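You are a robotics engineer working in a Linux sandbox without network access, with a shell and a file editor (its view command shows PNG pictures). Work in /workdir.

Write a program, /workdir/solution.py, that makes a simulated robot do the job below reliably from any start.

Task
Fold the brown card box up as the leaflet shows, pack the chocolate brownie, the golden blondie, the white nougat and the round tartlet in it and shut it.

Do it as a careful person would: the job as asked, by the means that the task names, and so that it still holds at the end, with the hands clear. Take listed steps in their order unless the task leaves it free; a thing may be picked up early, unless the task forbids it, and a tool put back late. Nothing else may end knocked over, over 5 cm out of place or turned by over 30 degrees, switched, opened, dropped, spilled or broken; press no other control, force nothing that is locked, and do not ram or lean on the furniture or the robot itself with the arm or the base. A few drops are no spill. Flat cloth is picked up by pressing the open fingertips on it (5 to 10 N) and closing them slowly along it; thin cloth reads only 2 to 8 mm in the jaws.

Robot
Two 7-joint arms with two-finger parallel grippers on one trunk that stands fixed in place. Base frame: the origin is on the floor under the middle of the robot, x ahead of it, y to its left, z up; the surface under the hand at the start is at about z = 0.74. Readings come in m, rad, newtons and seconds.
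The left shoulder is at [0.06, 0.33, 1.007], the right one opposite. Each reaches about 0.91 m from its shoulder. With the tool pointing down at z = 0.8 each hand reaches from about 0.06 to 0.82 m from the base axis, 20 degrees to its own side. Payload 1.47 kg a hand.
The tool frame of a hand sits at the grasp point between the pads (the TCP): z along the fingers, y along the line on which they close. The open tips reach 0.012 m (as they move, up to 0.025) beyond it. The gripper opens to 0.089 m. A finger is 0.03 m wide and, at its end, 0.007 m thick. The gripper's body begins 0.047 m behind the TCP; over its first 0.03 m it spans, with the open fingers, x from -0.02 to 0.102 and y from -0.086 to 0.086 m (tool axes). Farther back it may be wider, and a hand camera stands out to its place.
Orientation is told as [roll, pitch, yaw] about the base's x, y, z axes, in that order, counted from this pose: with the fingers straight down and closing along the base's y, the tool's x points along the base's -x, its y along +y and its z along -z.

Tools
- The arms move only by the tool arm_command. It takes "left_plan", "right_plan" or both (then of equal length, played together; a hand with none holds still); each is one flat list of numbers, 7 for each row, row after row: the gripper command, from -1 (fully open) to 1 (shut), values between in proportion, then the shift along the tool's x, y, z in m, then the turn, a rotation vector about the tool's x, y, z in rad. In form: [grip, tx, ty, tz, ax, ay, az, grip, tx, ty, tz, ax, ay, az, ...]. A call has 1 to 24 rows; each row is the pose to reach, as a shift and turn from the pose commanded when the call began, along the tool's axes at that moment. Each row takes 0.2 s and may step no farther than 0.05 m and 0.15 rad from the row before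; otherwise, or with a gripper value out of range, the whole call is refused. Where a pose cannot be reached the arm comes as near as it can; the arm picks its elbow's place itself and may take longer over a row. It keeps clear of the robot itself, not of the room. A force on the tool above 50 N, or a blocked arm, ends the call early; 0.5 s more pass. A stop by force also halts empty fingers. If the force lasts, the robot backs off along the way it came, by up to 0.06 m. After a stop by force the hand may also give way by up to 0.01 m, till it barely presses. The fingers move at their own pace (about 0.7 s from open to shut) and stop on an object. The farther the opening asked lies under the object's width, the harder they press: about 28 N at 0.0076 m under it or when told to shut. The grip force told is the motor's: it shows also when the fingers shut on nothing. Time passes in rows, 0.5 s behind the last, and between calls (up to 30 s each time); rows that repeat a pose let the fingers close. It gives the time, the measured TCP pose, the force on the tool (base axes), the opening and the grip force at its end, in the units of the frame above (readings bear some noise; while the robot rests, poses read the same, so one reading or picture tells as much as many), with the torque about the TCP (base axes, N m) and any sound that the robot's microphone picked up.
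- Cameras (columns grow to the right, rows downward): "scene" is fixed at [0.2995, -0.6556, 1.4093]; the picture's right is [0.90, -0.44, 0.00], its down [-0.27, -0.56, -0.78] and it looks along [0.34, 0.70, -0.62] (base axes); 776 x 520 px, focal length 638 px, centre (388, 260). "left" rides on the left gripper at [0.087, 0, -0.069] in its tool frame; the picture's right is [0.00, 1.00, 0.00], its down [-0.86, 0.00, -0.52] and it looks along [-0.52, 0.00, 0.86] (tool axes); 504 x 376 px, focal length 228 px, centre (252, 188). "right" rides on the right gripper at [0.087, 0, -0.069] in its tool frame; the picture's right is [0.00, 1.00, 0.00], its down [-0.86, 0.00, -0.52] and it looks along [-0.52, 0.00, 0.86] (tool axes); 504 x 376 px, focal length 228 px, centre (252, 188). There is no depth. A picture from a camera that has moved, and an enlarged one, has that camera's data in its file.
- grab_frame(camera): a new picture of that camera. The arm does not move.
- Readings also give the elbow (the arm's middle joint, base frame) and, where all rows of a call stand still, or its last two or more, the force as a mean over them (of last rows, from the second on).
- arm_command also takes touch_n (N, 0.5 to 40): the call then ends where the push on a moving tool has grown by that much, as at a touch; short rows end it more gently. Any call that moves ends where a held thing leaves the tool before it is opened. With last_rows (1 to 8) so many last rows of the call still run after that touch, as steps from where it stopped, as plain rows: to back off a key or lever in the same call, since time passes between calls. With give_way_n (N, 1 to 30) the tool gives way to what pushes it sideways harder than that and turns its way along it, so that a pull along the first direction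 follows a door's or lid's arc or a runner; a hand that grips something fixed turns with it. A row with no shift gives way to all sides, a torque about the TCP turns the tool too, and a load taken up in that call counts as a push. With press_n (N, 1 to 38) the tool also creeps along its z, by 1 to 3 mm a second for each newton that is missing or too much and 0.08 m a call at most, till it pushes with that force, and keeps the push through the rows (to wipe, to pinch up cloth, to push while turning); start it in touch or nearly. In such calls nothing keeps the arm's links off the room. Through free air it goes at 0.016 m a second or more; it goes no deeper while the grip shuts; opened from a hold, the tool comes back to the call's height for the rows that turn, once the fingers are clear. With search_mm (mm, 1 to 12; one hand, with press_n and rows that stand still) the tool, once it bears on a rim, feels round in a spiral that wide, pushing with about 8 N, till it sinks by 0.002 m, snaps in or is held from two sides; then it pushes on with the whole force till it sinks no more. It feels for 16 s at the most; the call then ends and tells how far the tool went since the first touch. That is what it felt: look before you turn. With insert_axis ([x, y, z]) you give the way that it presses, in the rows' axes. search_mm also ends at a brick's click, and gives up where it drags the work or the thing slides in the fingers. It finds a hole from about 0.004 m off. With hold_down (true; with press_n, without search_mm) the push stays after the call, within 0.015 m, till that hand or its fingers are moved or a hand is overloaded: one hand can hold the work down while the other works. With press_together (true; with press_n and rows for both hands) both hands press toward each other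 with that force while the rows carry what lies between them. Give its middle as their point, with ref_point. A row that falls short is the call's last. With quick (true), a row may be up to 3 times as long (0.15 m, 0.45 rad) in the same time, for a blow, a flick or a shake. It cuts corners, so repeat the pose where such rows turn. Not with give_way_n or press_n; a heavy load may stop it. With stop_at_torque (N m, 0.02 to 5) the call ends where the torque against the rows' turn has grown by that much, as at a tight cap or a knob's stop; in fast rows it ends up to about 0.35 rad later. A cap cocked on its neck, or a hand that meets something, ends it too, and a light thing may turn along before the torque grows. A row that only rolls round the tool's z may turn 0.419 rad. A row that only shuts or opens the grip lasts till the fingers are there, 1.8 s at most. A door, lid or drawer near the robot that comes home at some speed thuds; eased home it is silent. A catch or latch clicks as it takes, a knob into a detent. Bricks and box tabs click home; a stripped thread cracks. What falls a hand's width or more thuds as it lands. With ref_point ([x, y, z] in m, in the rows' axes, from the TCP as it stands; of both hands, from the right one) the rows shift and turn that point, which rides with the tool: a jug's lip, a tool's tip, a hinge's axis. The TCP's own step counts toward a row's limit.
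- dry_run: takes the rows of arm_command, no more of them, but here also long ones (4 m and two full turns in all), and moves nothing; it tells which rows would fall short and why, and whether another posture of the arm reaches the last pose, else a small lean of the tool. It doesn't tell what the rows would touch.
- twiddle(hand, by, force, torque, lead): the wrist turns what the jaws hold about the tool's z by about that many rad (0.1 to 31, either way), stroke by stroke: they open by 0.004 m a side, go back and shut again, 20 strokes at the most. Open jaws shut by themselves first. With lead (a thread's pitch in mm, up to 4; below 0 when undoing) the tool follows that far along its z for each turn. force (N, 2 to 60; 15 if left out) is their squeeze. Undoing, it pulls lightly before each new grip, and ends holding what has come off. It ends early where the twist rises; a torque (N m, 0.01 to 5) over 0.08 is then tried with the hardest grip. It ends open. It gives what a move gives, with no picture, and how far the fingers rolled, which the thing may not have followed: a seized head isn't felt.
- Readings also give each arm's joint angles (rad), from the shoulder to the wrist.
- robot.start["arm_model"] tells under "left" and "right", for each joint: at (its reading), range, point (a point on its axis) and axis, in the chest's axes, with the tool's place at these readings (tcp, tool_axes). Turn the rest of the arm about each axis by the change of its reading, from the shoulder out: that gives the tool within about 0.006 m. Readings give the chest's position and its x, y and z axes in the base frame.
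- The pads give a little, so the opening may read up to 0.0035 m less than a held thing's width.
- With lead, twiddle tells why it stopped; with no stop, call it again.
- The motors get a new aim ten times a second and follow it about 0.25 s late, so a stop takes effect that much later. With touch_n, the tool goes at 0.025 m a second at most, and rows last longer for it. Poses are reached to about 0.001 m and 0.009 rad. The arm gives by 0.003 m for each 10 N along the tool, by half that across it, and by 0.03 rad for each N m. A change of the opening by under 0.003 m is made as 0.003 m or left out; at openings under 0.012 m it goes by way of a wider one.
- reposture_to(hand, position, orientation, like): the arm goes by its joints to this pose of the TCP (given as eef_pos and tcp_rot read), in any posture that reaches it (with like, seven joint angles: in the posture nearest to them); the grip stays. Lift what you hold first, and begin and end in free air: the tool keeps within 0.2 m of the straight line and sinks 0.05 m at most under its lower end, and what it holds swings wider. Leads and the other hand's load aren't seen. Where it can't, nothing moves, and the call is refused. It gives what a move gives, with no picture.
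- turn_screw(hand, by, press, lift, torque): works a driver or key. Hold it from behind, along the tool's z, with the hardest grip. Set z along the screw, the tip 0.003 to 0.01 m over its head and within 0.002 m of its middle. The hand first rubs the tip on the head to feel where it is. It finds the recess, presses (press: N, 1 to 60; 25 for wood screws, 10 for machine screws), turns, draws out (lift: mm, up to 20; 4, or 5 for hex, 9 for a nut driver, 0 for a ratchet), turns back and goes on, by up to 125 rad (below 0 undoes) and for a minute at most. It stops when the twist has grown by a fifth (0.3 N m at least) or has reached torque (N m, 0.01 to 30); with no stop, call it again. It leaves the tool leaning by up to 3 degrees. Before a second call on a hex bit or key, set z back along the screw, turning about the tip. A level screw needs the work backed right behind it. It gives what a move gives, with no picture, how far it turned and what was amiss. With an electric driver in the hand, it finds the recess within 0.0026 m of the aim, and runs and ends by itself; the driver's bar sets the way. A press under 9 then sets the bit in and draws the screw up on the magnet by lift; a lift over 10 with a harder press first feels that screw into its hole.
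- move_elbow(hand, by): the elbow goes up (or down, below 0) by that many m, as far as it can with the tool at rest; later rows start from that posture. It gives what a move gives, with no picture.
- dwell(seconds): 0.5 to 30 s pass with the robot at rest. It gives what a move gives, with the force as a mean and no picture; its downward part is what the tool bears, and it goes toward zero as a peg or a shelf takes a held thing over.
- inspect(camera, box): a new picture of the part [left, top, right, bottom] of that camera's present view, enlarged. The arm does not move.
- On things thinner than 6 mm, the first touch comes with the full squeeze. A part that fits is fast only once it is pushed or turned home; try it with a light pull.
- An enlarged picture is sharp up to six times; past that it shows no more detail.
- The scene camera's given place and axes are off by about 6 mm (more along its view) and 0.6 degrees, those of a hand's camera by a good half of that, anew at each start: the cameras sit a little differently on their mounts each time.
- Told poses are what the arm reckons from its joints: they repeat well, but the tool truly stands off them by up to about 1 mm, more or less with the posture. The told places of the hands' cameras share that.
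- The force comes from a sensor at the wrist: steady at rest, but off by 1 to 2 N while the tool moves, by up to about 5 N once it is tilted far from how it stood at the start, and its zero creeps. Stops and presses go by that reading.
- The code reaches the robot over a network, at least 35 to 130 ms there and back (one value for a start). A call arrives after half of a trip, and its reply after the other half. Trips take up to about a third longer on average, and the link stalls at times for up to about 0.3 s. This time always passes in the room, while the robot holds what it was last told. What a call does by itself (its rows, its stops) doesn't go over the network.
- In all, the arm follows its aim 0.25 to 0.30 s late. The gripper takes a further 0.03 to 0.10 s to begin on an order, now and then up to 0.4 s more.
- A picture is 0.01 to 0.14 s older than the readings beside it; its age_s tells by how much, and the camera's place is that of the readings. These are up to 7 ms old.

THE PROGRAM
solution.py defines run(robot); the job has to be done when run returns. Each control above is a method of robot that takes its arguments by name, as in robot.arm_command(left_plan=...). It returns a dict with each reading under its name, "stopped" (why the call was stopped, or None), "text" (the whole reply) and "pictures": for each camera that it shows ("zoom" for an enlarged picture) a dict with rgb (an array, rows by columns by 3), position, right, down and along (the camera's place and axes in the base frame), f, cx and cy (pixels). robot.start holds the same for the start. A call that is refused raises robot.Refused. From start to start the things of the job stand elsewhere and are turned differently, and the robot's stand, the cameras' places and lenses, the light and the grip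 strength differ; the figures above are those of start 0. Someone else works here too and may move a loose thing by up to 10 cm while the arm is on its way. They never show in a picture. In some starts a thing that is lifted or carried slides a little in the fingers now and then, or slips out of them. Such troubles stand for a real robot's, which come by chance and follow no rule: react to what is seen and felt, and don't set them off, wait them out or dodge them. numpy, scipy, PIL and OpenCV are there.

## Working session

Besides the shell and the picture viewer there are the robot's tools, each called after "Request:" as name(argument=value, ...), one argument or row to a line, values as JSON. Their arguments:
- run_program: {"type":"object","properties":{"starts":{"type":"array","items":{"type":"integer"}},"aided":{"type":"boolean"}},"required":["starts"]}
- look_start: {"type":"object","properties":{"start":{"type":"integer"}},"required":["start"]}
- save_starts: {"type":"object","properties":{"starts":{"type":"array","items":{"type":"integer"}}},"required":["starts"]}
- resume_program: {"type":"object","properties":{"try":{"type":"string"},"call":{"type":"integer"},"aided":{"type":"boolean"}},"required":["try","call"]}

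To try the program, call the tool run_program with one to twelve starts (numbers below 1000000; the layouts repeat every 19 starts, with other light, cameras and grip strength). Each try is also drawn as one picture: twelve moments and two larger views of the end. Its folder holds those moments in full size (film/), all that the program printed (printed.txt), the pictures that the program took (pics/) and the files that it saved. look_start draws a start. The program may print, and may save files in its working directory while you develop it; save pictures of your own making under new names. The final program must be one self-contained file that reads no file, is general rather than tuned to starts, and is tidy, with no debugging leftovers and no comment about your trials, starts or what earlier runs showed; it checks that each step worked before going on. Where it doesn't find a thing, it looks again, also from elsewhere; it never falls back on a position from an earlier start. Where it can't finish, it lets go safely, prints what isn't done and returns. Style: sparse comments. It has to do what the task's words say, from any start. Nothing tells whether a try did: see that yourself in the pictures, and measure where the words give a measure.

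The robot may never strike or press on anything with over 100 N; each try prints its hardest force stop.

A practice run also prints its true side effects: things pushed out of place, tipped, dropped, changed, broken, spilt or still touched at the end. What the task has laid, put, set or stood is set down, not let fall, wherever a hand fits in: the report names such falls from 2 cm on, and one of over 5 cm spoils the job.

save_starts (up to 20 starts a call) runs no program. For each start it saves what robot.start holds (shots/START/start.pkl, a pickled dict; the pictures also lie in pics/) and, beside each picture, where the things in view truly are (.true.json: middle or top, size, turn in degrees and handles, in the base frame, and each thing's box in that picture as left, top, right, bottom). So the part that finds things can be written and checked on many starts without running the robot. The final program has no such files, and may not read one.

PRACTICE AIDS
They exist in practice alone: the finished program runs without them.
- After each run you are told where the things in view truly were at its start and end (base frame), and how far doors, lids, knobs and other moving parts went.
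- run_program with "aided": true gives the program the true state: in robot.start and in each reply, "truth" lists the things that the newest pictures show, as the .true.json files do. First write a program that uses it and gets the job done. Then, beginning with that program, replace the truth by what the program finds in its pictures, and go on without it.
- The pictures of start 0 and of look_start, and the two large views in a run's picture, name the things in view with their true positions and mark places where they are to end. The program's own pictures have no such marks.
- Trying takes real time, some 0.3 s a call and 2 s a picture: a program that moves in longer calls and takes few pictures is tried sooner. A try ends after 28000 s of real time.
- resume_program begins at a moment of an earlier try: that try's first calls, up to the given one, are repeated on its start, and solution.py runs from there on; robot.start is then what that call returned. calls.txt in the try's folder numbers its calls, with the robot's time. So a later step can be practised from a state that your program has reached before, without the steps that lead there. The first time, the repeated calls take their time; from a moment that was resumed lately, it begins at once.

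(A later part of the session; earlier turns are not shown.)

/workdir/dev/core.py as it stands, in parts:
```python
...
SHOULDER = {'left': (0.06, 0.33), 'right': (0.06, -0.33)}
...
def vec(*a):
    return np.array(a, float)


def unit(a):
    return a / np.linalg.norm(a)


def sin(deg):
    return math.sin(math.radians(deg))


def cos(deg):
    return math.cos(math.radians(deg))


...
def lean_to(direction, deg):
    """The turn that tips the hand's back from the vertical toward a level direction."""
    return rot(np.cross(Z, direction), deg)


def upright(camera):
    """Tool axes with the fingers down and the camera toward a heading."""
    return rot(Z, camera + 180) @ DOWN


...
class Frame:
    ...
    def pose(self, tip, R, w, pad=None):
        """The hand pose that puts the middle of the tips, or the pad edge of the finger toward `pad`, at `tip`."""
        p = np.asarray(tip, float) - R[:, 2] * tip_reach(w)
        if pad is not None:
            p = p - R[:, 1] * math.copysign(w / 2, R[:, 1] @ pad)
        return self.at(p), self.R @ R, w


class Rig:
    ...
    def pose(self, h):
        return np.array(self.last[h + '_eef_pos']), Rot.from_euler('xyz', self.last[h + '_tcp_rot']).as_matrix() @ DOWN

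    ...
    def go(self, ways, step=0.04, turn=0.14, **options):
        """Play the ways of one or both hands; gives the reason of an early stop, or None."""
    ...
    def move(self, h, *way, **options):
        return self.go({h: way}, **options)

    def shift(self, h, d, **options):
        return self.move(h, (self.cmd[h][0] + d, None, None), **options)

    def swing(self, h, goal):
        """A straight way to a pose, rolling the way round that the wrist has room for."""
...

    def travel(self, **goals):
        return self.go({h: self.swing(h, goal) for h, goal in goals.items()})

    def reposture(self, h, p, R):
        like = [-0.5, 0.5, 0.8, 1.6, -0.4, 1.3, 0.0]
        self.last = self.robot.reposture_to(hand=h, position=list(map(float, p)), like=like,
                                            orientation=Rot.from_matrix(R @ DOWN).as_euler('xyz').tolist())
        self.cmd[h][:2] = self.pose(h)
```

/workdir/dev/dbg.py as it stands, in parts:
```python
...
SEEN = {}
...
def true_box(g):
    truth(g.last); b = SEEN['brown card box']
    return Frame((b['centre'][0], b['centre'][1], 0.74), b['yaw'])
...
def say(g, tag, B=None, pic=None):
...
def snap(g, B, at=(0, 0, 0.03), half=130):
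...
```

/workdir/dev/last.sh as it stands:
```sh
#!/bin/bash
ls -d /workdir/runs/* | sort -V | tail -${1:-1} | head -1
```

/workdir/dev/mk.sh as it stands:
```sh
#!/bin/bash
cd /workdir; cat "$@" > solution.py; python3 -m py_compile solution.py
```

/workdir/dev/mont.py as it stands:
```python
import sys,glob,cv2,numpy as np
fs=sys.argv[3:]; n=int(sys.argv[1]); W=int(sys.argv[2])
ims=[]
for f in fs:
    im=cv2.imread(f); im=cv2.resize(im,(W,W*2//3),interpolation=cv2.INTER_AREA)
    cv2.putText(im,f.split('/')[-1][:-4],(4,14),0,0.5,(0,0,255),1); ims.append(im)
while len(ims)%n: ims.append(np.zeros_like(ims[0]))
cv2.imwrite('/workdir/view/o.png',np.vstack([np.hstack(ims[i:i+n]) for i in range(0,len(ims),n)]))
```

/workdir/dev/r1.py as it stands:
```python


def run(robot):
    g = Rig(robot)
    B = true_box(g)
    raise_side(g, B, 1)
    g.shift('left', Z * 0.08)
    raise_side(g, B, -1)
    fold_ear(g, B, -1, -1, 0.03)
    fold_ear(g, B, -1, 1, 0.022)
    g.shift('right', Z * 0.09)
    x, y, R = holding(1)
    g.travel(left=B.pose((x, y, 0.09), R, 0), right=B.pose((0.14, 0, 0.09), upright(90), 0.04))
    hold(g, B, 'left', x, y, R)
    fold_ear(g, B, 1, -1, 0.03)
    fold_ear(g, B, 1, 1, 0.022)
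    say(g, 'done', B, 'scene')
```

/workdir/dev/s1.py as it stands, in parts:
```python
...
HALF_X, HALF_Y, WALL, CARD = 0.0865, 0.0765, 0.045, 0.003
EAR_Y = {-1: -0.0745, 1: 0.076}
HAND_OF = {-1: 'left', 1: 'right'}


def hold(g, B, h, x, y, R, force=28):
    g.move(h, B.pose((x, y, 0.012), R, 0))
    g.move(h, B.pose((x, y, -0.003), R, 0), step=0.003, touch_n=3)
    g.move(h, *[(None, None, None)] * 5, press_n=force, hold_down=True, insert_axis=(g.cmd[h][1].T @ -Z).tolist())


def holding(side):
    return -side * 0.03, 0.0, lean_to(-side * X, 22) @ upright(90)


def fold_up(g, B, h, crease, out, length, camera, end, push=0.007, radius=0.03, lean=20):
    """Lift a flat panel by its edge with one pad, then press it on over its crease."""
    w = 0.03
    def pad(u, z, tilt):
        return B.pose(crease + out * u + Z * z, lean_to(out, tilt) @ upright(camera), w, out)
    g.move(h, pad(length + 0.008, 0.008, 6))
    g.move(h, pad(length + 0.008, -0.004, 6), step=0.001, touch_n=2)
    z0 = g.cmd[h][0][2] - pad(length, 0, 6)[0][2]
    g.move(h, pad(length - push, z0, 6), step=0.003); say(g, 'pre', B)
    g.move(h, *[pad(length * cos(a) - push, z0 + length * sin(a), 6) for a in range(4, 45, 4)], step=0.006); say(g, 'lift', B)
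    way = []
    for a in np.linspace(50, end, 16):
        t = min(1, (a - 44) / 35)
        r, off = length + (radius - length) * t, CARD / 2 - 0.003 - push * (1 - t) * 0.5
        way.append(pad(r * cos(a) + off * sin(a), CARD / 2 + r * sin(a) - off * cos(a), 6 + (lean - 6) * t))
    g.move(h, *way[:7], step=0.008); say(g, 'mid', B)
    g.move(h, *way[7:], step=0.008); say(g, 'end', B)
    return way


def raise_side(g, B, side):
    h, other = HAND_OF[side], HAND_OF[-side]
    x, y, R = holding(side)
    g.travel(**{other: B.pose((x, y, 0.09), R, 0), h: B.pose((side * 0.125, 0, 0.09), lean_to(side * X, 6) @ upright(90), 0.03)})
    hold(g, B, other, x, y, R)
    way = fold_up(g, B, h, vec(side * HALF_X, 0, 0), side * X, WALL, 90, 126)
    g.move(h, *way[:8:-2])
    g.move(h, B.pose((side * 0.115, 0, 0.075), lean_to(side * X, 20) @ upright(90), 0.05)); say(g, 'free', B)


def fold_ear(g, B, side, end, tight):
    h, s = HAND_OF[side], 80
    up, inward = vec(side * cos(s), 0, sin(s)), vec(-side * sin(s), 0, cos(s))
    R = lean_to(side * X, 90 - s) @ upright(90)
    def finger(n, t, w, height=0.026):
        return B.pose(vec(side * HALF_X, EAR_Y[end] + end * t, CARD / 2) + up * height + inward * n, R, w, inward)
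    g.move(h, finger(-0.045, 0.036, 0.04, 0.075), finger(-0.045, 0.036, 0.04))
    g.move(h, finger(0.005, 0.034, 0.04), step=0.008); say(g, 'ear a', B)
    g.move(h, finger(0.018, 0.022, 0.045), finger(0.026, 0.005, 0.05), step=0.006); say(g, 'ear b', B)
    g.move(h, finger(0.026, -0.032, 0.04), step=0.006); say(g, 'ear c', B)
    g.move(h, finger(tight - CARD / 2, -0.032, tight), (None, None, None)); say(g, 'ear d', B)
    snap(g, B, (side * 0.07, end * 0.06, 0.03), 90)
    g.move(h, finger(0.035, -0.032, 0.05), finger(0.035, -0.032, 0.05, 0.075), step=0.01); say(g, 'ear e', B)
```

Request:
run_program(
  starts=[0],
  aided=true,
)

```text
start 0: the program ran to its end; ended at 116 s after 73 calls; force stops 0; side effects: none; picture: runs/017_start0/film.png
truly, at the start (base frame, m): brown card box middle [0.552, -0.172, 0.741], turned -98.0 degrees; chocolate brownie middle [0.665, 0.176, 0.76], turned 151.0 degrees; brown card box inside top [0.553, -0.172, 0.743], turned -98.0 degrees; golden blondie middle [0.589, 0.224, 0.76], turned 141.0 degrees; white nougat middle [0.617, 0.1, 0.76], turned 144.0 degrees; round tartlet middle [0.541, 0.148, 0.76], turned 147.0 degrees; square board middle [0.603, 0.162, 0.745], turned 147.0 degrees; brown card box inner wall middle [0.403, -0.151, 0.741], turned to 0.0 degrees (shut 90.0, open 0.0); brown card box wall top middle [0.428, -0.154, 0.741], turned to -0.0 degrees (shut 90.0, open 0.0); brown card box left front ear middle [0.466, -0.05, 0.741], turned to -0.0 degrees (shut 90.0, open 0.0); brown card box front wall middle [0.453, -0.158, 0.741], turned to -0.0 degrees (shut 90.0, open 0.0); brown card box right front ear middle [0.436, -0.266, 0.741], turned to -0.0 degrees (shut 90.0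, open 0.0); brown card box left side middle [0.567, -0.063, 0.741], turned to 0.0 degrees (shut 90.0, open 0.0); brown card box right side middle [0.537, -0.28, 0.741], turned to 0.0 degrees (shut 90.0, open 0.0); brown card box left back ear middle [0.664, -0.077, 0.741], turned to 0.0 degrees (shut 90.0, open 0.0); brown card box back wall middle [0.65, -0.185, 0.741], turned to -0.0 degrees (shut 90.0, open 0.0)
truly, at the end (base frame, m): brown card box middle [0.551, -0.172, 0.742], turned -98.0 degrees; chocolate brownie middle [0.665, 0.176, 0.76], turned 151.0 degrees; brown card box inside top [0.553, -0.173, 0.743], turned -98.0 degrees; golden blondie middle [0.589, 0.224, 0.76], turned 141.0 degrees; white nougat middle [0.617, 0.1, 0.76], turned 144.0 degrees; round tartlet middle [0.541, 0.148, 0.76], turned 147.0 degrees; brown card box left side middle [0.567, -0.064, 0.742], turned to 0.0 degrees (shut 90.0, open 0.0); brown card box left back ear middle [0.665, -0.079, 0.742], turned to 0.0 degrees (shut 90.0, open 0.0); brown card box right side middle [0.536, -0.28, 0.742], turned to 0.0 degrees (shut 90.0, open 0.0); brown card box left front ear middle [0.466, -0.05, 0.742], turned to 0.0 degrees (shut 90.0, open 0.0); brown card box front wall middle [0.453, -0.158, 0.742], turned to 0.0 degrees (shut 90.0, open 0.0); brown card box back wall middle [0.65, -0.186, 0.742], turned to 0.0 degrees (shut 90.0, open 0.0); brown card box right front ear middle [0.435, -0.266, 0.742], turned to 0.0 degrees (shut 90.0, open 0.0); brown card box right back ear middle [0.633, -0.294, 0.742], turned to 0.0 degrees (shut 90.0, open 0.0); brown card box wall top middle [0.428, -0.154, 0.742], turned to -0.0 degrees (shut 90.0, open 0.0); brown card box inner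 wall middle [0.402, -0.151, 0.742], turned to -0.0 degrees (shut 90.0, open 0.0)
truly, parts that move: brown card box inner wall turns from 90 (shut) to 0 (open) degrees: 0 at the start, 0 to 0 on the way, -0 at the end; brown card box wall top turns from 90 (shut) to 0 (open) degrees: -0 at the start, -0 to -0 on the way, -0 at the end; brown card box left front ear turns from 90 (shut) to 0 (open) degrees: -0 at the start, -0 to -0 on the way, 0 at the end; brown card box front wall turns from 90 (shut) to 0 (open) degrees: -0 at the start, -0 to -0 on the way, 0 at the end; brown card box right front ear turns from 90 (shut) to 0 (open) degrees: -0 at the start, -0 to -0 on the way, 0 at the end; brown card box left side turns from 90 (shut) to 0 (open) degrees: 0 at the start, 0 to 9.2 on the way, 0 at the end; brown card box right side turns from 90 (shut) to 0 (open) degrees: 0 at the start, 0 to 10.4 on the way, 0 at the end; brown card box left back ear turns from 90 (shut) to 0 (open) degrees: 0 at the start, 0 to 0 on the way, 0 at the end
.0069
T 1 0.012 0 z0 0.0031 dz -0.0003
 pre:  box[0.554, -0.173, 0.741] -98.0 0 |l F[-6 -8 34] e[ 3  6 10] w0 |r F[2 1 2] e[-1  0  1] w30 
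 lift:  box[0.554, -0.173, 0.741] -98.0 0 |l F[-6 -8 34] e[ 4  6 10] w0 
   dz 0.01
T 1 0.009 0 z0 0.0033 dz -0.0003
 pre:  box[0.554, -0.173, 0.741] -98.0 0 |l F[-6 -8 33] e[ 4  6 10] w0 |r F[3 0 4] e[0 1 1] w31 
 lift:  box[0.554, -0.173, 0.741] -98.0 0 |l F[-6 -8 34] e[ 4  6 10] w0 
   dz 0.0093
T 1 0.009 -4 z0 0.0058 dz -0.0021
 pre:  box[0.554, -0.174, 0.741] -98.0 0 |l F[-5 -7 33] e[ 4  6 10] w0 |r F[ 1 -1  3] e[-1  0  1] w31 
 lift:  box[0.554, -0.174, 0.741] -98.0 0 |l F[-5 -7 33] e[ 4  6 10] w0 
   dz 0.0096
T 1 0.009 12 z0 0.0014 dz -0.0002
 pre:  box[0.554, -0.174, 0.741] -98.0 0 |l F[-5 -7 34] e[ 4  6 10] w0 |r F[10 -1  3] e[6 1 1] w32 
 lift: rs=10 box[0.554, -0.174, 0.741] -98.0 0 |l F[-5 -7 34] e[ 4  6 10] w0 |r F[10  1 -2] e[ 6  1 -2] w32 
   dz 0.0074
held:  box[0.552, -0.171, 0.741] -98.0 0 |l F[0 0 0] e[  1  -1 -18] w30 |r F[  2 -10  35] e[-2  4 10] w0 
T -1 0.007 6 z0 0.0004 dz 0.0001
 pre:  box[0.552, -0.171, 0.741] -98.0 0 |l F[-9 -2  5] e[-6  0  1] w32 |r F[  2 -10  35] e[-2  4 10] w0 
 lift: ls=8 box[0.552, -0.171, 0.741] -98.0 0 |l F[-8  0 -1] e[-6  0 -3] w32 |r F[  2 -10  35] e[-2  4 10] w0 
   dz 0.0063
T -1 0.012 6 z0 0.0007 dz -0.0003
 pre:  box[0.553, -0.171, 0.741] -98.0 0 |l F[-13  -3   4] e[-10   1   1] w32 |r F[ 2 -9 34] e[-2  4 10] w0 
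 lift: ls=9 box[0.553, -0.171, 0.741] -98.0 0 |l F[-12  -1  -1] e[-10   1  -3] w32 |r F[ 3 -9 34] e[-2  4 10] w0 
   dz 0.0067
T -1 0.012 0 z0 0.003 dz -0.0001
 pre:  box[0.553, -0.171, 0.741] -98.0 0 |l F[-2  0  4] e[1 1 1] w30 |r F[ 2 -8 34] e[-2  5 10] w0 
 lift:  box[0.553, -0.171, 0.741] -98.0 0 |l F[0 0 0] e[ 2  0 -1] w30 |r F[ 2 -8 34] e[-2  5 10] w0 
   dz 0.0084
T -1 0.009 0 z0 0.003 dz 0.0001
 pre:  box[0.553, -0.171, 0.741] -98.0 0 |l F[-2  0  3] e[0 0 1] w30 |r F[ 2 -8 34] e[-2  5 10] w0 
 lift:  box[0.553, -0.171, 0.741] -98.0 0 |r F[ 2 -8 34] e[-2  5 10] w0 
   dz 0.0086
T -1 0.009 -4 z0 0.0051 dz -0.001
 pre:  box[0.553, -0.171, 0.741] -98.0 0 |l F[-1  0  2] e[1 0 1] w30 |r F[ 2 -7 34] e[-2  5 10] w0 
 lift:  box[0.553, -0.171, 0.741] -98.0 0 |r F[ 2 -7 34] e[-2  5 10] w0 
   dz 0.0091
T -1 0.009 12 z0 0.0013 dz -0.0004
 pre:  box[0.554, -0.171, 0.741] -98.0 0 |l F[-9 -4  5] e[-6  1  1] w32 |r F[ 2 -7 33] e[-2  5 10] w0 
 lift: ls=8 box[0.554, -0.171, 0.741] -98.0 0 |l F[-7  0 -1] e[-7  1 -3] w31 |r F[ 2 -7 33] e[-2  5 10] w0 
   dz 0.006
```

```bash
cd /workdir; sed 's/box\[[^]]*\] [-0-9.]* 0//' $(dev/last.sh)/printed.txt | head -32 | cut -c1-200
```

```text
[0.093, -0.251, 0.101, 2.265, 0.026, 1.122, 0.178] [0.04, -0.269, 0.033, 2.281, 0.012, 1.131, 0.07] 8.4
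held:   |l F[ -8 -11  35] e[ 3  5 10] w0 
T 1 0.007 6 z0 0.0007 dz -0.0004
 pre:   |l F[ -8 -10  35] e[ 3  5 10] w0 |r F[10  0  2] e[5 0 1] w32 
 lift: rs=10  |l F[ -8 -10  35] e[ 3  5 10] w0 |r F[ 9  2 -2] e[ 6  0 -1] w32 
   dz 0.0079
T 1 0.012 6 z0 0.0007 dz -0.0005
 pre:   |l F[-7 -9 34] e[ 3  5 11] w0 |r F[14 -1  3] e[9 0 1] w33 
 lift: rs=10  |l F[ -7 -10  35] e[ 3  5 11] w0 |r F[14  2 -2] e[ 9  0 -2] w33 
   dz 0.0069
T 1 0.012 0 z0 0.0031 dz -0.0003
 pre:   |l F[-6 -8 34] e[ 3  6 10] w0 |r F[2 1 2] e[-1  0  1] w30 
 lift:   |l F[-6 -8 34] e[ 4  6 10] w0 
   dz 0.01
T 1 0.009 0 z0 0.0033 dz -0.0003
 pre:   |l F[-6 -8 33] e[ 4  6 10] w0 |r F[3 0 4] e[0 1 1] w31 
 lift:   |l F[-6 -8 34] e[ 4  6 10] w0 
   dz 0.0093
T 1 0.009 -4 z0 0.0058 dz -0.0021
 pre:   |l F[-5 -7 33] e[ 4  6 10] w0 |r F[ 1 -1  3] e[-1  0  1] w31 
 lift:   |l F[-5 -7 33] e[ 4  6 10] w0 
   dz 0.0096
T 1 0.009 12 z0 0.0014 dz -0.0002
 pre:   |l F[-5 -7 34] e[ 4  6 10] w0 |r F[10 -1  3] e[6 1 1] w32 
 lift: rs=10  |l F[-5 -7 34] e[ 4  6 10] w0 |r F[10  1 -2] e[ 6  1 -2] w32 
   dz 0.0074
held:   |l F[0 0 0] e[  1  -1 -18] w30 |r F[  2 -10  35] e[-2  4 10] w0 
T -1 0.007 6 z0 0.0004 dz 0.0001
 pre:   |l F[-9 -2  5] e[-6  0  1] w32 |r F[  2 -10  35] e[-2  4 10] w0 
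 lift: ls=8  |l F[-8  0 -1] e[-6  0 -3] w32 |r F[  2 -10  35] e[-2  4 10] w0 
   dz 0.0063
T -1 0.012 6 z0 0.0007 dz -0.0003
```

```bash
cd /workdir
python3 - <<'E'
s=open('dev/core.py').read()
s=s.replace("""    def travel(self, **goals):
        return self.go({h: self.swing(h, goal) for h, goal in goals.items()})
""","""    def travel(self, **goals):
        why = self.go({h: self.swing(h, goal) + [(None, None, None)] for h, goal in goals.items()})
        for h in goals:
            self.sync(h)
        return why

    def sync(self, h):
        self.cmd[h][:2] = self.pose(h)

    def axis(self, h, d):
        return (self.cmd[h][1].T @ unit(d)).tolist()
""")
open('dev/core.py','w').write(s)
s=open('dev/s1.py').read()
a=s.index('def hold(');b=s.index('def holding')
s=s[:a]+'''def hold(g, B, h, x, y, R, force=30):
    g.move(h, B.pose((x, y, 0.010), R, 0))
    g.move(h, B.pose((x, y, -0.003), R, 0), step=0.003, touch_n=3)
    back = unit(vec(*(SHOULDER[h] - g.cmd[h][0][:2]), 0))
    g.move(h, *[STAY] * 5, press_n=force, hold_down=True, insert_axis=g.axis(h, 0.4 * back - Z))
    say(g, 'held', B)


def let_go(g, h, rise=0.09):
    g.shift(h, g.cmd[h][1] @ vec(0, 0, -0.035), step=0.012)
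    g.sync(h)
    g.shift(h, Z * (rise - 0.035))


'''+s[b:]
s=s.replace("HAND_OF = {-1: 'left', 1: 'right'}","HAND_OF = {-1: 'left', 1: 'right'}\nSTAY = (None, None, None)")
s=s.replace("push=0.007","push=0.010").replace("    w = 0.03\n","    w = 0.035\n")
s=s.replace(", 6))",", 10))").replace("0, 6)[0]","0, 10)[0]").replace("z0, 6), step=0.003)","z0, 10), STAY, step=0.003, press_n=3, insert_axis=g.axis(h, -Z))").replace("sin(a), 6)","sin(a), 10)").replace("6 + (lean - 6)","10 + (lean - 10)").replace("side * X, 6)","side * X, 10)")
open('dev/s1.py','w').write(s)
s=open('dev/r1.py').read()
s=s.replace("    B = true_box(g)\n","""    B = true_box(g)
    for h, y in (('left', 0.25), ('right', -0.3)):
        g.reposture(h, (0.45, y, 0.98), upright(0))
""").replace("g.shift('left', Z * 0.08)","let_go(g, 'left'); B = true_box(g)").replace("g.shift('right', Z * 0.09)","let_go(g, 'right'); B = true_box(g)")
open('dev/r1.py','w').write(s)
E
cat > dev/p.sh <<'E'
#!/bin/bash
# print head of the last run's printed.txt (the part that the tool reply cuts)
f=$(/workdir/dev/last.sh)/printed.txt; n=$(wc -c < $f); head -c $((n>1800 ? n-1800 : 0)) $f | cut -c1-${1:-200}
E
chmod +x dev/p.sh
python3 - <<'E'
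s=open('/workdir/dev/dbg.py').read()
s=s.replace("""f" box{b.get('centre')} {b.get('yaw')} {b.get('tilt')}\"""","""moved(b)""")
s=s.replace("def state(g):","""def moved(b):
    k = (tuple(b.get('centre', ())), b.get('yaw'), b.get('tilt'))
    if not b or SEEN.get('was') == k: return ''
    SEEN['was'] = k
    return f" box{list(k[0])} {k[1]} {k[2]}"
def state(g):""")
s=s.replace("""if np.abs(F).max() > 1.5 or np.abs(e).max() > 1.5: s +=""","""if (np.abs(F).max() > 1.5 or np.abs(e).max() > 1.5) and (F[2] < 20 or tag == 'held'): s +=""")
open('/workdir/dev/dbg.py','w').write(s)
E
dev/mk.sh dev/core.py dev/dbg.py dev/s1.py dev/r1.py; python3 dev/fake.py 0
```

```text
time 101 calls 58
```

Request:
run_program(
  starts=[0],
  aided=true,
)

```text
start 0: the program ran to its end; ended at 113 s after 63 calls; force stops 0; side effects: bake box is still touched; picture: runs/018_start0/film.png
truly, at the start (base frame, m): brown card box middle [0.552, -0.172, 0.741], turned -98.0 degrees; chocolate brownie middle [0.665, 0.176, 0.76], turned 151.0 degrees; brown card box inside top [0.553, -0.172, 0.743], turned -98.0 degrees; golden blondie middle [0.589, 0.224, 0.76], turned 141.0 degrees; white nougat middle [0.617, 0.1, 0.76], turned 144.0 degrees; round tartlet middle [0.541, 0.148, 0.76], turned 147.0 degrees; square board middle [0.603, 0.162, 0.745], turned 147.0 degrees; brown card box inner wall middle [0.403, -0.151, 0.741], turned to 0.0 degrees (shut 90.0, open 0.0); brown card box wall top middle [0.428, -0.154, 0.741], turned to -0.0 degrees (shut 90.0, open 0.0); brown card box left front ear middle [0.466, -0.05, 0.741], turned to -0.0 degrees (shut 90.0, open 0.0); brown card box front wall middle [0.453, -0.158, 0.741], turned to -0.0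 degrees (shut 90.0, open 0.0); brown card box right front ear middle [0.436, -0.266, 0.741], turned to -0.0 degrees (shut 90.0, open 0.0); brown card box left side middle [0.567, -0.063, 0.741], turned to 0.0 degrees (shut 90.0, open 0.0); brown card box right side middle [0.537, -0.28, 0.741], turned to 0.0 degrees (shut 90.0, open 0.0); brown card box left back ear middle [0.664, -0.077, 0.741], turned to 0.0 degrees (shut 90.0, open 0.0); brown card box back wall middle [0.65, -0.185, 0.741], turned to -0.0 degrees (shut 90.0, open 0.0)
truly, at the end (base frame, m): brown card box middle [0.54, -0.164, 0.741], turned -98.0 degrees; chocolate brownie middle [0.665, 0.176, 0.76], turned 151.0 degrees; brown card box inside top [0.541, -0.164, 0.743], turned -98.0 degrees; golden blondie middle [0.589, 0.224, 0.76], turned 141.0 degrees; white nougat middle [0.617, 0.1, 0.76], turned 144.0 degrees; round tartlet middle [0.541, 0.148, 0.76], turned 147.0 degrees; brown card box left side middle [0.555, -0.057, 0.747], turned to 15.3 degrees (shut 90.0, open 0.0); brown card box right side middle [0.524, -0.271, 0.748], turned to 17.8 degrees (shut 90.0, open 0.0); brown card box right back ear middle [0.622, -0.285, 0.748], turned to 0.0 degrees (shut 90.0, open 0.0); brown card box front wall middle [0.441, -0.15, 0.742], turned to 0.0 degrees (shut 90.0, open 0.0); brown card box back wall middle [0.638, -0.178, 0.741], turned to 0.0 degrees (shut 90.0, open 0.0); brown card box left back ear middle [0.653, -0.071, 0.747], turned to 0.0 degrees (shut 90.0, open 0.0); brown card box left front ear middle [0.454, -0.042, 0.747], turned to 0.1 degrees (shut 90.0, open 0.0); brown card box wall top middle [0.416, -0.146, 0.742], turned to -0.0 degrees (shut 90.0, open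 0.0); brown card box inner wall middle [0.391, -0.142, 0.742], turned to -0.0 degrees (shut 90.0, open 0.0); brown card box right front ear middle [0.423, -0.256, 0.748], turned to -0.0 degrees (shut 90.0, open 0.0)
truly, parts that move: brown card box inner wall turns from 90 (shut) to 0 (open) degrees: 0 at the start, 0 to 0 on the way, -0 at the end; brown card box wall top turns from 90 (shut) to 0 (open) degrees: -0 at the start, -0 to -0 on the way, -0 at the end; brown card box left front ear turns from 90 (shut) to 0 (open) degrees: -0 at the start, -0 to 0.1 on the way, 0.1 at the end; brown card box front wall turns from 90 (shut) to 0 (open) degrees: -0 at the start, -0 to -0 on the way, 0 at the end; brown card box right front ear turns from 90 (shut) to 0 (open) degrees: -0 at the start, -0 to -0 on the way, -0 at the end; brown card box left side turns from 90 (shut) to 0 (open) degrees: 0 at the start, 0 to 15.3 on the way, 15.3 at the end; brown card box right side turns from 90 (shut) to 0 (open) degrees: 0 at the start, 0 to 44.9 on the way, 17.8 at the end; brown card box left back ear turns from 90 (shut) to 0 (open) degrees: 0 at the start, 0 to 0 on the way, 0 at the end
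held:  box[0.552, -0.172, 0.741] -98.0 0 |l F[ 1  0 26] e[1 3 9] w0 
pre:  |r F[12 -1  3] e[8 0 1] w36 
lift: rs=45 box[0.552, -0.171, 0.741] -98.0 0 |r F[10 -1  3] e[7 0 1] w35 
mid: rs=18 
end: rs=18 
free: rs=18 
held: rs=18 box[0.546, -0.157, 0.741] -98.0 0 |r F[-1 -2 32] e[-1  3  9] w0 
pre: rs=18 |l F[-11  -3   4] e[-8  1  1] w36 
lift: ls=15 rs=18 
mid: ls=15 rs=18 
end: ls=15 rs=18 
free: ls=15 rs=18 |l F[ 0 -1  0] e[ 0 -2  0] w50 
ear a: ls=15 rs=18 
ear b: ls=15 rs=18 
ear c: ls=15 rs=18 
ear d: ls=15 rs=18 
ear e: ls=15 rs=18 
ear a: ls=15 rs=18 
ear b: ls=15 rs=18 
ear c: ls=15 rs=18 
ear d: ls=15 rs=18 
ear e: ls=15 rs=18 
held: ls=15 rs=18 box[0.54, -0.164, 0.741] -98.0 0 |l F[-1 -1 27] e[2 3 9] w0 
ear a: ls=15 rs=18 
ear b: ls=15 rs=18 
ear c: ls=15 rs=18 
ear d: ls=15 rs=18 
ear e: ls=15 rs=18 
ear a: ls=15 rs=18 
ear b: ls=15 rs=18 
ear c: ls=15 rs=18 
ear d: ls=15 rs=18 
ear e: ls=15 rs=18 
done: ls=15 rs=18
```

```bash
cd /workdir; dev/p.sh; d=$(dev/last.sh); python3 dev/mont.py 2 600 $d/pics/*zoom.png
```

```text
(no output)
```

```bash
cd /workdir; python3 - <<'E'
s=open('dev/s1.py').read()
a=s.index('def hold(');b=s.index('def fold_ear')
s=s[:a]+'''def bearing(g, h):
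    """The way down along which the arm gives without skidding."""
    return unit(0.4 * unit(vec(*(SHOULDER[h] - g.cmd[h][0][:2]), 0)) - Z)


def hold(g, B, h, x, y, R, force=32):
    g.move(h, B.pose((x, y, 0.010), R, 0))
    g.move(h, B.pose((x, y, -0.003), R, 0), step=0.003, touch_n=3)
    g.move(h, *[STAY] * 5, press_n=force, hold_down=True, insert_axis=g.axis(h, bearing(g, h)))
    say(g, 'held', B)


def let_go(g, h, rise=0.09):
    g.shift(h, -0.035 * bearing(g, h), step=0.012)
    g.sync(h)
    g.shift(h, Z * (0.74 + rise - g.cmd[h][0][2]))


def holding(side):
    return -side * 0.03, 0.0, lean_to(-side * X, 22) @ upright(90)


class Crease:
    """A hinge on the table and the hand that works on the panel beyond it."""

    def __init__(self, g, B, h, point, out, length, camera):
        self.g, self.B, self.h, self.point, self.out, self.length, self.camera = g, B, h, point, out, length, camera

    def pad(self, u, z, tilt, w=0.035):
        return self.B.pose(self.point + self.out * u + Z * z, lean_to(self.out, tilt) @ upright(self.camera), w, self.out)

    def face(self, a, r, tilt, w=0.04, gap=0.0):
        off = CARD / 2 + gap
        return self.pad(r * cos(a) + off * sin(a), CARD / 2 + r * sin(a) - off * cos(a), tilt, w)

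    def lift(self, top, push):
        """Press a pad against the flat panel's edge and carry the edge up by friction."""
        g, h, L = self.g, self.h, self.length
        g.move(h, self.pad(L + 0.008, 0.007, 10))
        g.move(h, self.pad(L + 0.008, -0.004, 10), step=0.001, touch_n=2)
        z = g.cmd[h][0][2] - self.pad(L, 0, 10)[0][2]
        g.move(h, self.pad(L - push, z, 10), STAY, step=0.003, press_n=3, insert_axis=g.axis(h, -Z)); say(g, 'pre', self.B)
        g.move(h, *[self.pad((L - push) * cos(a), z + (L - push) * sin(a) + 0.002, 10) for a in np.arange(4, top + 1, 4)], step=0.02)
        say(g, 'lift', self.B)
        g.move(h, self.pad(L + 0.012, L * sin(top), 10), step=0.01)


def raise_side(g, B, side):
    h, other = HAND_OF[side], HAND_OF[-side]
    x, y, R = holding(side)
    c = Crease(g, B, h, vec(side * HALF_X, 0, 0), side * X, WALL, 90)
    g.travel(**{other: B.pose((x, y, 0.09), R, 0), h: c.pad(WALL + 0.008, 0.08, 10)})
    hold(g, B, other, x, y, R)
    c.lift(44, 0.011)
    g.move(h, c.pad(WALL + 0.012, 0.006, 25, 0.04)); say(g, 'under', B)
    g.move(h, c.pad(0.03, 0.010, 25, 0.04), c.face(60, 0.028, 25), step=0.006); say(g, 'mid', B)
    g.move(h, *[c.face(a, 0.03, 20) for a in np.linspace(70, 130, 7)], step=0.008); say(g, 'end', B)
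    g.move(h, *[c.face(a, 0.03, 20) for a in (110, 90, 70, 50)], c.pad(0.035, 0.075, 20, 0.05)); say(g, 'free', B)


'''+s[b:]
open('dev/s1.py','w').write(s)
E
dev/mk.sh dev/core.py dev/dbg.py dev/s1.py dev/r1.py; python3 dev/fake.py 0
```

```text
time 103 calls 60
```

Request:
run_program(
  starts=[0],
  aided=true,
)

```text
start 0: the program ran to its end; ended at 116 s after 65 calls; force stops 1, the hardest at 50 N; side effects: bake box is still touched; picture: runs/019_start0/film.png
truly, at the start (base frame, m): brown card box middle [0.552, -0.172, 0.741], turned -98.0 degrees; chocolate brownie middle [0.665, 0.176, 0.76], turned 151.0 degrees; brown card box inside top [0.553, -0.172, 0.743], turned -98.0 degrees; golden blondie middle [0.589, 0.224, 0.76], turned 141.0 degrees; white nougat middle [0.617, 0.1, 0.76], turned 144.0 degrees; round tartlet middle [0.541, 0.148, 0.76], turned 147.0 degrees; square board middle [0.603, 0.162, 0.745], turned 147.0 degrees; brown card box inner wall middle [0.403, -0.151, 0.741], turned to 0.0 degrees (shut 90.0, open 0.0); brown card box wall top middle [0.428, -0.154, 0.741], turned to -0.0 degrees (shut 90.0, open 0.0); brown card box left front ear middle [0.466, -0.05, 0.741], turned to -0.0 degrees (shut 90.0, open 0.0); brown card box front wall middle [0.453, -0.158, 0.741], turned to -0.0 degrees (shut 90.0, open 0.0); brown card box right front ear middle [0.436, -0.266, 0.741], turned to -0.0 degrees (shut 90.0, open 0.0); brown card box left side middle [0.567, -0.063, 0.741], turned to 0.0 degrees (shut 90.0, open 0.0); brown card box right side middle [0.537, -0.28, 0.741], turned to 0.0 degrees (shut 90.0, open 0.0); brown card box left back ear middle [0.664, -0.077, 0.741], turned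 to 0.0 degrees (shut 90.0, open 0.0); brown card box back wall middle [0.65, -0.185, 0.741], turned to -0.0 degrees (shut 90.0, open 0.0)
truly, at the end (base frame, m): brown card box middle [0.554, -0.171, 0.741], turned -97.0 degrees; chocolate brownie middle [0.665, 0.176, 0.76], turned 151.0 degrees; brown card box inside top [0.556, -0.171, 0.743], turned -97.0 degrees; golden blondie middle [0.589, 0.224, 0.76], turned 141.0 degrees; white nougat middle [0.617, 0.1, 0.76], turned 144.0 degrees; round tartlet middle [0.541, 0.148, 0.76], turned 147.0 degrees; brown card box left side middle [0.567, -0.062, 0.742], turned to 0.8 degrees (shut 90.0, open 0.0); brown card box right back ear middle [0.62, -0.257, 0.774], turned to 84.6 degrees (shut 90.0, open 0.0); brown card box right side middle [0.542, -0.269, 0.76], turned to 56.9 degrees (shut 90.0, open 0.0); brown card box front wall middle [0.456, -0.159, 0.742], turned to 0.0 degrees (shut 90.0, open 0.0); brown card box back wall middle [0.653, -0.183, 0.741], turned to -0.0 degrees (shut 90.0, open 0.0); brown card box left back ear middle [0.665, -0.074, 0.742], turned to 0.0 degrees (shut 90.0, open 0.0); brown card box left front ear middle [0.466, -0.05, 0.742], turned to 0.0 degrees (shut 90.0, open 0.0); brown card box wall top middle [0.43, -0.156, 0.742], turned to -0.0 degrees (shut 90.0, open 0.0); brown card box right front ear middle [0.467, -0.236, 0.776], turned to 78.3 degrees (shut 90.0, open 0.0); brown card box inner wall middle [0.405, -0.153, 0.742], turned to -0.0 degrees (shut 90.0, open 0.0)
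truly, parts that move: brown card box inner wall turns from 90 (shut) to 0 (open) degrees: 0 at the start, 0 to 0 on the way, -0 at the end; brown card box wall top turns from 90 (shut) to 0 (open) degrees: -0 at the start, -0 to -0 on the way, -0 at the end; brown card box left front ear turns from 90 (shut) to 0 (open) degrees: -0 at the start, -0 to -0 on the way, 0 at the end; brown card box front wall turns from 90 (shut) to 0 (open) degrees: -0 at the start, -0 to 0.1 on the way, 0 at the end; brown card box right front ear turns from 90 (shut) to 0 (open) degrees: -0 at the start, -0 to 149.9 on the way, 78.3 at the end; brown card box left side turns from 90 (shut) to 0 (open) degrees: 0 at the start, 0 to 0.8 on the way, 0.8 at the end; brown card box right side turns from 90 (shut) to 0 (open) degrees: 0 at the start, 0 to 117.9 on the way, 56.9 at the end; brown card box left back ear turns from 90 (shut) to 0 (open) degrees: 0 at the start, 0 to 0 on the way, 0 at the end
held:  box[0.552, -0.172, 0.741] -98.0 0 |l F[ 0 -1 28] e[1 3 9] w0 
pre:  |r F[12 -1  3] e[8 0 1] w37 
lift: rs=36 box[0.552, -0.171, 0.741] -98.0 0 |r F[12  0  3] e[9 0 0] w37 
under: rs=13 
mid: rs=54 box[0.553, -0.17, 0.741] -98.0 0 |r F[6 0 0] e[4 0 0] w40 
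end: rs=118 |r F[4 0 4] e[2 1 3] w40 
free: rs=58 
held: rs=58 |r F[-1 -5 36] e[-2  3  9] w0 
pre: rs=58 |l F[-11  -4   5] e[-8  1  1] w37 
lift: rs=58 
under: rs=58 
mid: rs=58 
end: rs=58 
free: rs=58 
ear a: rs=58 
ear b: rs=58 
ear c: rs=58 
ear d: rs=58 box[0.553, -0.171, 0.741] -98.0 0 
ear e: rs=58 
ear a: rs=58 
ear b: rs=58 
ear c: rs=58 
ear d: rs=58 
ear e: rs=58 
held: rs=58 |l F[ 2  1 27] e[2 2 9] w0 
ear a: rfe=39 rs=78 |r F[ 2 -1  0] e[ 0 -1  0] w40 
ear b: rfe=105 rs=64 
ear c: rfe=146 rs=64 
ear d: rfe=150 rs=80 |r F[3 1 0] e[0 0 1] w29 
   STOP: stopped in row 4 (left hand): the force on the tool passed its limit at 50 N (the readings are from 
ear e: rfe=118 rs=56 box[0.552, -0.172, 0.741] -98.0 0 |l F[ 0 -2  4] e[ 2  1 10] w0 |r F[0 0 5] e[0 0 0] w51 stopped in row 4 (left hand): the force on the too
ear a: rbe=39 rfe=78 rs=78 box[0.554, -0.171, 0.741] -97.0 0 |l F[0 0 4] e[ 1  3 11] w0 |r F[ 2  0 -1] e[ 0 -3 -4] w39 
ear b: rbe=116 rfe=78 rs=62 box[0.554, -0.17, 0.741] -97.0 0 |l F[-1 -1  4] e[ 1  3 11] w0 |r F[1 1 0] e[ 0 -2 -4] w50 
ear c: rbe=147 rfe=78 rs=61 |l F[ 0 -1  4] e[ 1  3 11] w0 |r F[0 0 0] e[ 0 -3 -4] w39 
ear d: rbe=159 rfe=78 rs=76 |l F[ 0 -1  4] e[ 1  3 11] w0 |r F[ 1  0 -1] e[ 0 -3 -4] w23 
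ear e: rbe=85 rfe=78 rs=57 box[0.554, -0.171, 0.741] -97.0 0 |l F[-1 -1  4] e[ 1  3 11] w0 |r F[1 0 0] e[ 0 -2 -3] w50 
done: rbe=85 rfe=78 rs=57 |l F[-1 -1  4] e[ 1  3 11] w0 |r F[1 0 0] e[ 0 -2 -3] w50
```

```bash
cd /workdir; dev/p.sh; d=$(dev/last.sh); python3 dev/mont.py 2 500 $d/pics/*zoom.png
```

```text
(no output)
```

```bash
cd /workdir; d=$(dev/last.sh); ls $d $d/pics $d/film; tail -12 $d/calls.txt | cut -c1-250; python3 dev/mont.py 2 600 $(ls $d/pics/*zoom.png | tail -2) $d/pics/*scene.png
```

```text
/workdir/runs/019_start0:
calls.txt
film
film.png
pics
printed.txt
solution.py

/workdir/runs/019_start0/film:
00_0s.png
01_14s.png
02_24s.png
03_35s.png
04_45s.png
05_57s.png
06_63s.png
07_76s.png
08_88s.png
09_99s.png
10_112s.png
11_116s.png

/workdir/runs/019_start0/pics:
000_left.json
000_left.png
000_right.json
000_right.png
000_scene.json
000_scene.png
048_zoom.json
048_zoom.png
057_zoom.json
057_zoom.png
073_zoom.json
073_zoom.png
082_zoom.json
082_zoom.png
084_scene.json
084_scene.png
54 100.6 s arm_command
55 101.7 s arm_command
56 101.8 s inspect
57 103.1 s arm_command
58 105.7 s arm_command
59 107.7 s arm_command
60 109.5 s arm_command
61 112.0 s arm_command
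62 113.6 s arm_command
63 113.7 s inspect
64 115.5 s arm_command
65 115.6 s grab_frame
```

View /workdir/view/o.png

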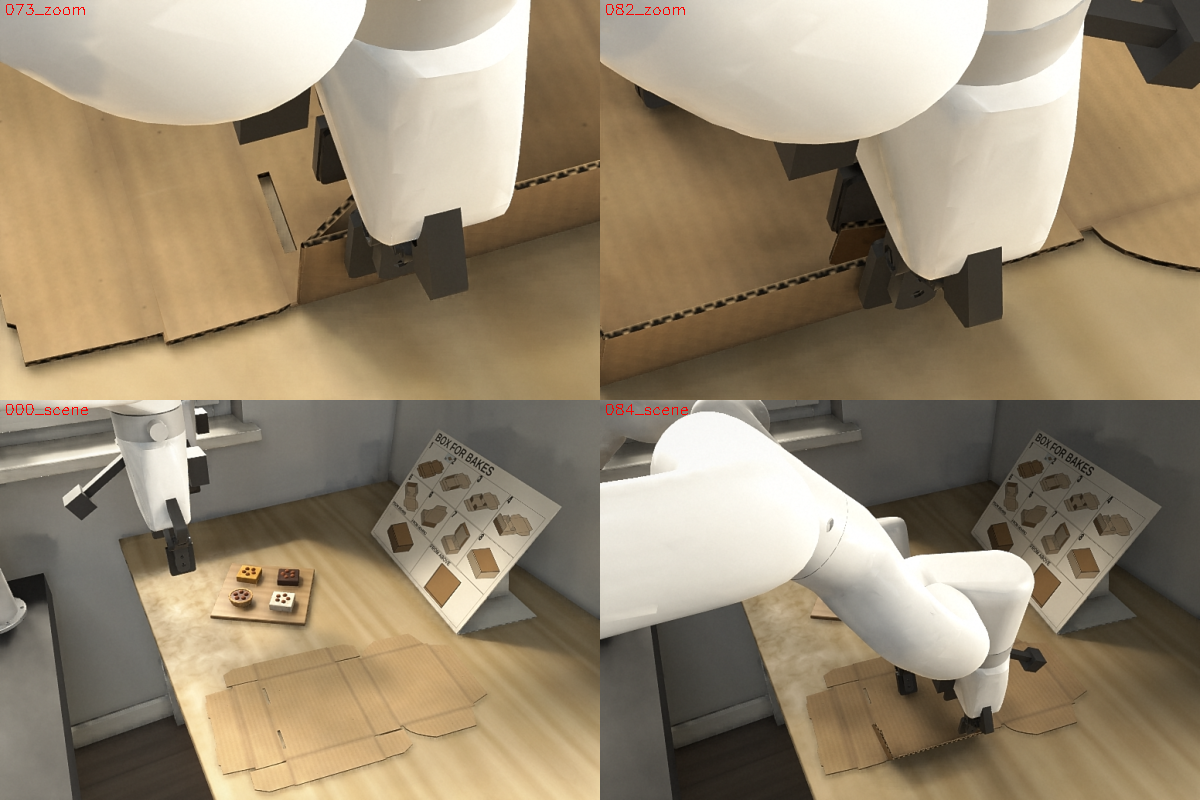

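```bash
cd /workdir
python3 - <<'E'
s=open('dev/core.py').read()
s=s.replace("""    def axis(self""","""    def pushing(self, h, pose, force):
        \"\"\"The pose to command so that the hand, giving a little, pushes from `pose` with `force`.\"\"\"
        r = pose[0] - (*SHOULDER[h], 1.007)
        along = r * (r @ force) / (r @ r)
        return pose[0] + 0.00035 * along + 0.0021 * (r @ r) * (force - along), pose[1], pose[2]

    def axis(self""")
open('dev/core.py','w').write(s)
s=open('dev/s1.py').read()
a=s.index('    def lift(');b=s.index('def raise_side')
s=s[:a]+'''    def lift(self, top, push, spring):
        """Press a pad against the flat panel's edge and carry the edge up by friction."""
        g, h, L, out = self.g, self.h, self.length, self.B.R @ self.out
        g.move(h, self.pad(L + 0.008, 0.007, 10))
        zero = g.force(h)
        g.move(h, self.pad(L + 0.008, -0.004, 10), step=0.001, touch_n=2)
        z = g.cmd[h][0][2] - self.pad(L, 0, 10)[0][2]

        def on_edge(a):
            force = -push * (cos(a) * out + sin(a) * Z) + spring * min(1, a / 12) * (cos(a) * Z - sin(a) * out)
            return g.pushing(h, self.pad(L * cos(a), z + L * sin(a), 10), force)
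        g.move(h, self.pad(L, z - 0.001, 10), on_edge(0), STAY, step=0.003, press_n=3, insert_axis=g.axis(h, -Z)); say(g, 'pre', self.B)
        for k in range(0, top, 16):
            g.move(h, *[on_edge(a) for a in np.arange(k + 4, min(top, k + 16) + 1, 4)], step=0.02)
            say(g, 'lift', self.B)
        g.move(h, self.pad(L + 0.012, L * sin(top), 10), step=0.01)


'''+s[b:]
s=s.replace("c.lift(44, 0.011)","c.lift(44, 14, 4.4)").replace("WALL + 0.012, 0.006, 25","WALL + 0.012, 0.005, 25").replace("np.linspace(70, 130, 7)","np.linspace(70, 138, 7)")
s=s.replace("    snap(g, B, (side * 0.07, end * 0.06, 0.03), 90)\n","").replace("; say(g, 'ear a', B)","").replace("; say(g, 'ear b', B)","").replace("; say(g, 'ear c', B)","").replace("; say(g, 'mid', B)","")
open('dev/s1.py','w').write(s)
E
dev/mk.sh dev/core.py dev/dbg.py dev/s1.py dev/r1.py; python3 dev/fake.py 0
```

```text
time 105 calls 64
```

Request:
run_program(
  starts=[0],
  aided=true,
)

```text
start 0: the program ran to its end; ended at 117 s after 65 calls; force stops 0; side effects: bake box is still touched; picture: runs/020_start0/film.png
truly, at the start (base frame, m): brown card box middle [0.552, -0.172, 0.741], turned -98.0 degrees; chocolate brownie middle [0.665, 0.176, 0.76], turned 151.0 degrees; brown card box inside top [0.553, -0.172, 0.743], turned -98.0 degrees; golden blondie middle [0.589, 0.224, 0.76], turned 141.0 degrees; white nougat middle [0.617, 0.1, 0.76], turned 144.0 degrees; round tartlet middle [0.541, 0.148, 0.76], turned 147.0 degrees; square board middle [0.603, 0.162, 0.745], turned 147.0 degrees; brown card box inner wall middle [0.403, -0.151, 0.741], turned to 0.0 degrees (shut 90.0, open 0.0); brown card box wall top middle [0.428, -0.154, 0.741], turned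 to -0.0 degrees (shut 90.0, open 0.0); brown card box left front ear middle [0.466, -0.05, 0.741], turned to -0.0 degrees (shut 90.0, open 0.0); brown card box front wall middle [0.453, -0.158, 0.741], turned to -0.0 degrees (shut 90.0, open 0.0); brown card box right front ear middle [0.436, -0.266, 0.741], turned to -0.0 degrees (shut 90.0, open 0.0); brown card box left side middle [0.567, -0.063, 0.741], turned to 0.0 degrees (shut 90.0, open 0.0); brown card box right side middle [0.537, -0.28, 0.741], turned to 0.0 degrees (shut 90.0, open 0.0); brown card box left back ear middle [0.664, -0.077, 0.741], turned to 0.0 degrees (shut 90.0, open 0.0); brown card box back wall middle [0.65, -0.185, 0.741], turned to -0.0 degrees (shut 90.0, open 0.0)
truly, at the end (base frame, m): brown card box middle [0.553, -0.172, 0.741], turned -98.0 degrees; chocolate brownie middle [0.665, 0.176, 0.76], turned 151.0 degrees; brown card box inside top [0.554, -0.172, 0.743], turned -98.0 degrees; golden blondie middle [0.589, 0.224, 0.76], turned 141.0 degrees; white nougat middle [0.617, 0.1, 0.76], turned 144.0 degrees; round tartlet middle [0.541, 0.148, 0.76], turned 147.0 degrees; brown card box left side middle [0.567, -0.064, 0.742], turned to 0.0 degrees (shut 90.0, open 0.0); brown card box right side middle [0.538, -0.28, 0.742], turned to 0.1 degrees (shut 90.0, open 0.0); brown card box front wall middle [0.454, -0.159, 0.742], turned to 0.0 degrees (shut 90.0, open 0.0); brown card box back wall middle [0.651, -0.186, 0.741], turned to 0.0 degrees (shut 90.0, open 0.0); brown card box right back ear middle [0.635, -0.294, 0.742], turned to 0.0 degrees (shut 90.0, open 0.0); brown card box left back ear middle [0.665, -0.078, 0.742], turned to 0.0 degrees (shut 90.0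, open 0.0); brown card box left front ear middle [0.467, -0.05, 0.742], turned to 0.0 degrees (shut 90.0, open 0.0); brown card box wall top middle [0.429, -0.155, 0.742], turned to -0.0 degrees (shut 90.0, open 0.0); brown card box inner wall middle [0.403, -0.152, 0.742], turned to -0.0 degrees (shut 90.0, open 0.0); brown card box right front ear middle [0.437, -0.266, 0.742], turned to 0.0 degrees (shut 90.0, open 0.0)
truly, parts that move: brown card box inner wall turns from 90 (shut) to 0 (open) degrees: 0 at the start, 0 to 0 on the way, -0 at the end; brown card box wall top turns from 90 (shut) to 0 (open) degrees: -0 at the start, -0 to -0 on the way, -0 at the end; brown card box left front ear turns from 90 (shut) to 0 (open) degrees: -0 at the start, -0 to -0 on the way, 0 at the end; brown card box front wall turns from 90 (shut) to 0 (open) degrees: -0 at the start, -0 to -0 on the way, 0 at the end; brown card box right front ear turns from 90 (shut) to 0 (open) degrees: -0 at the start, -0 to -0 on the way, 0 at the end; brown card box left side turns from 90 (shut) to 0 (open) degrees: 0 at the start, 0 to 14.4 on the way, 0 at the end; brown card box right side turns from 90 (shut) to 0 (open) degrees: 0 at the start, 0 to 14.5 on the way, 0.1 at the end; brown card box left back ear turns from 90 (shut) to 0 (open) degrees: 0 at the start, 0 to 0 on the way, 0 at the end
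held:  box[0.552, -0.172, 0.741] -98.0 0 |l F[ 1  1 27] e[1 3 9] w0 
pre:  |r F[10 -2  4] e[6 1 1] w36 
lift: rs=14 |r F[10  2 -2] e[ 6  0 -2] w36 
lift:  
lift:  
under:  
end:  
free:  
held:  |r F[-1 -5 36] e[-1  4  9] w0 
pre:  |l F[-12   0   4] e[-9  3  1] w37 
lift: ls=14 |l F[-11   3  -1] e[-10   3  -3] w37 
lift:  
lift:  
under:  
end:  
free:  
ear d:  
ear e:  
ear d:  
ear e:  box[0.553, -0.172, 0.741] -98.0 0 
held:  |l F[ 1  0 28] e[1 3 9] w0 
ear d:  
ear e:  
ear d:  
ear e:  
done:
```

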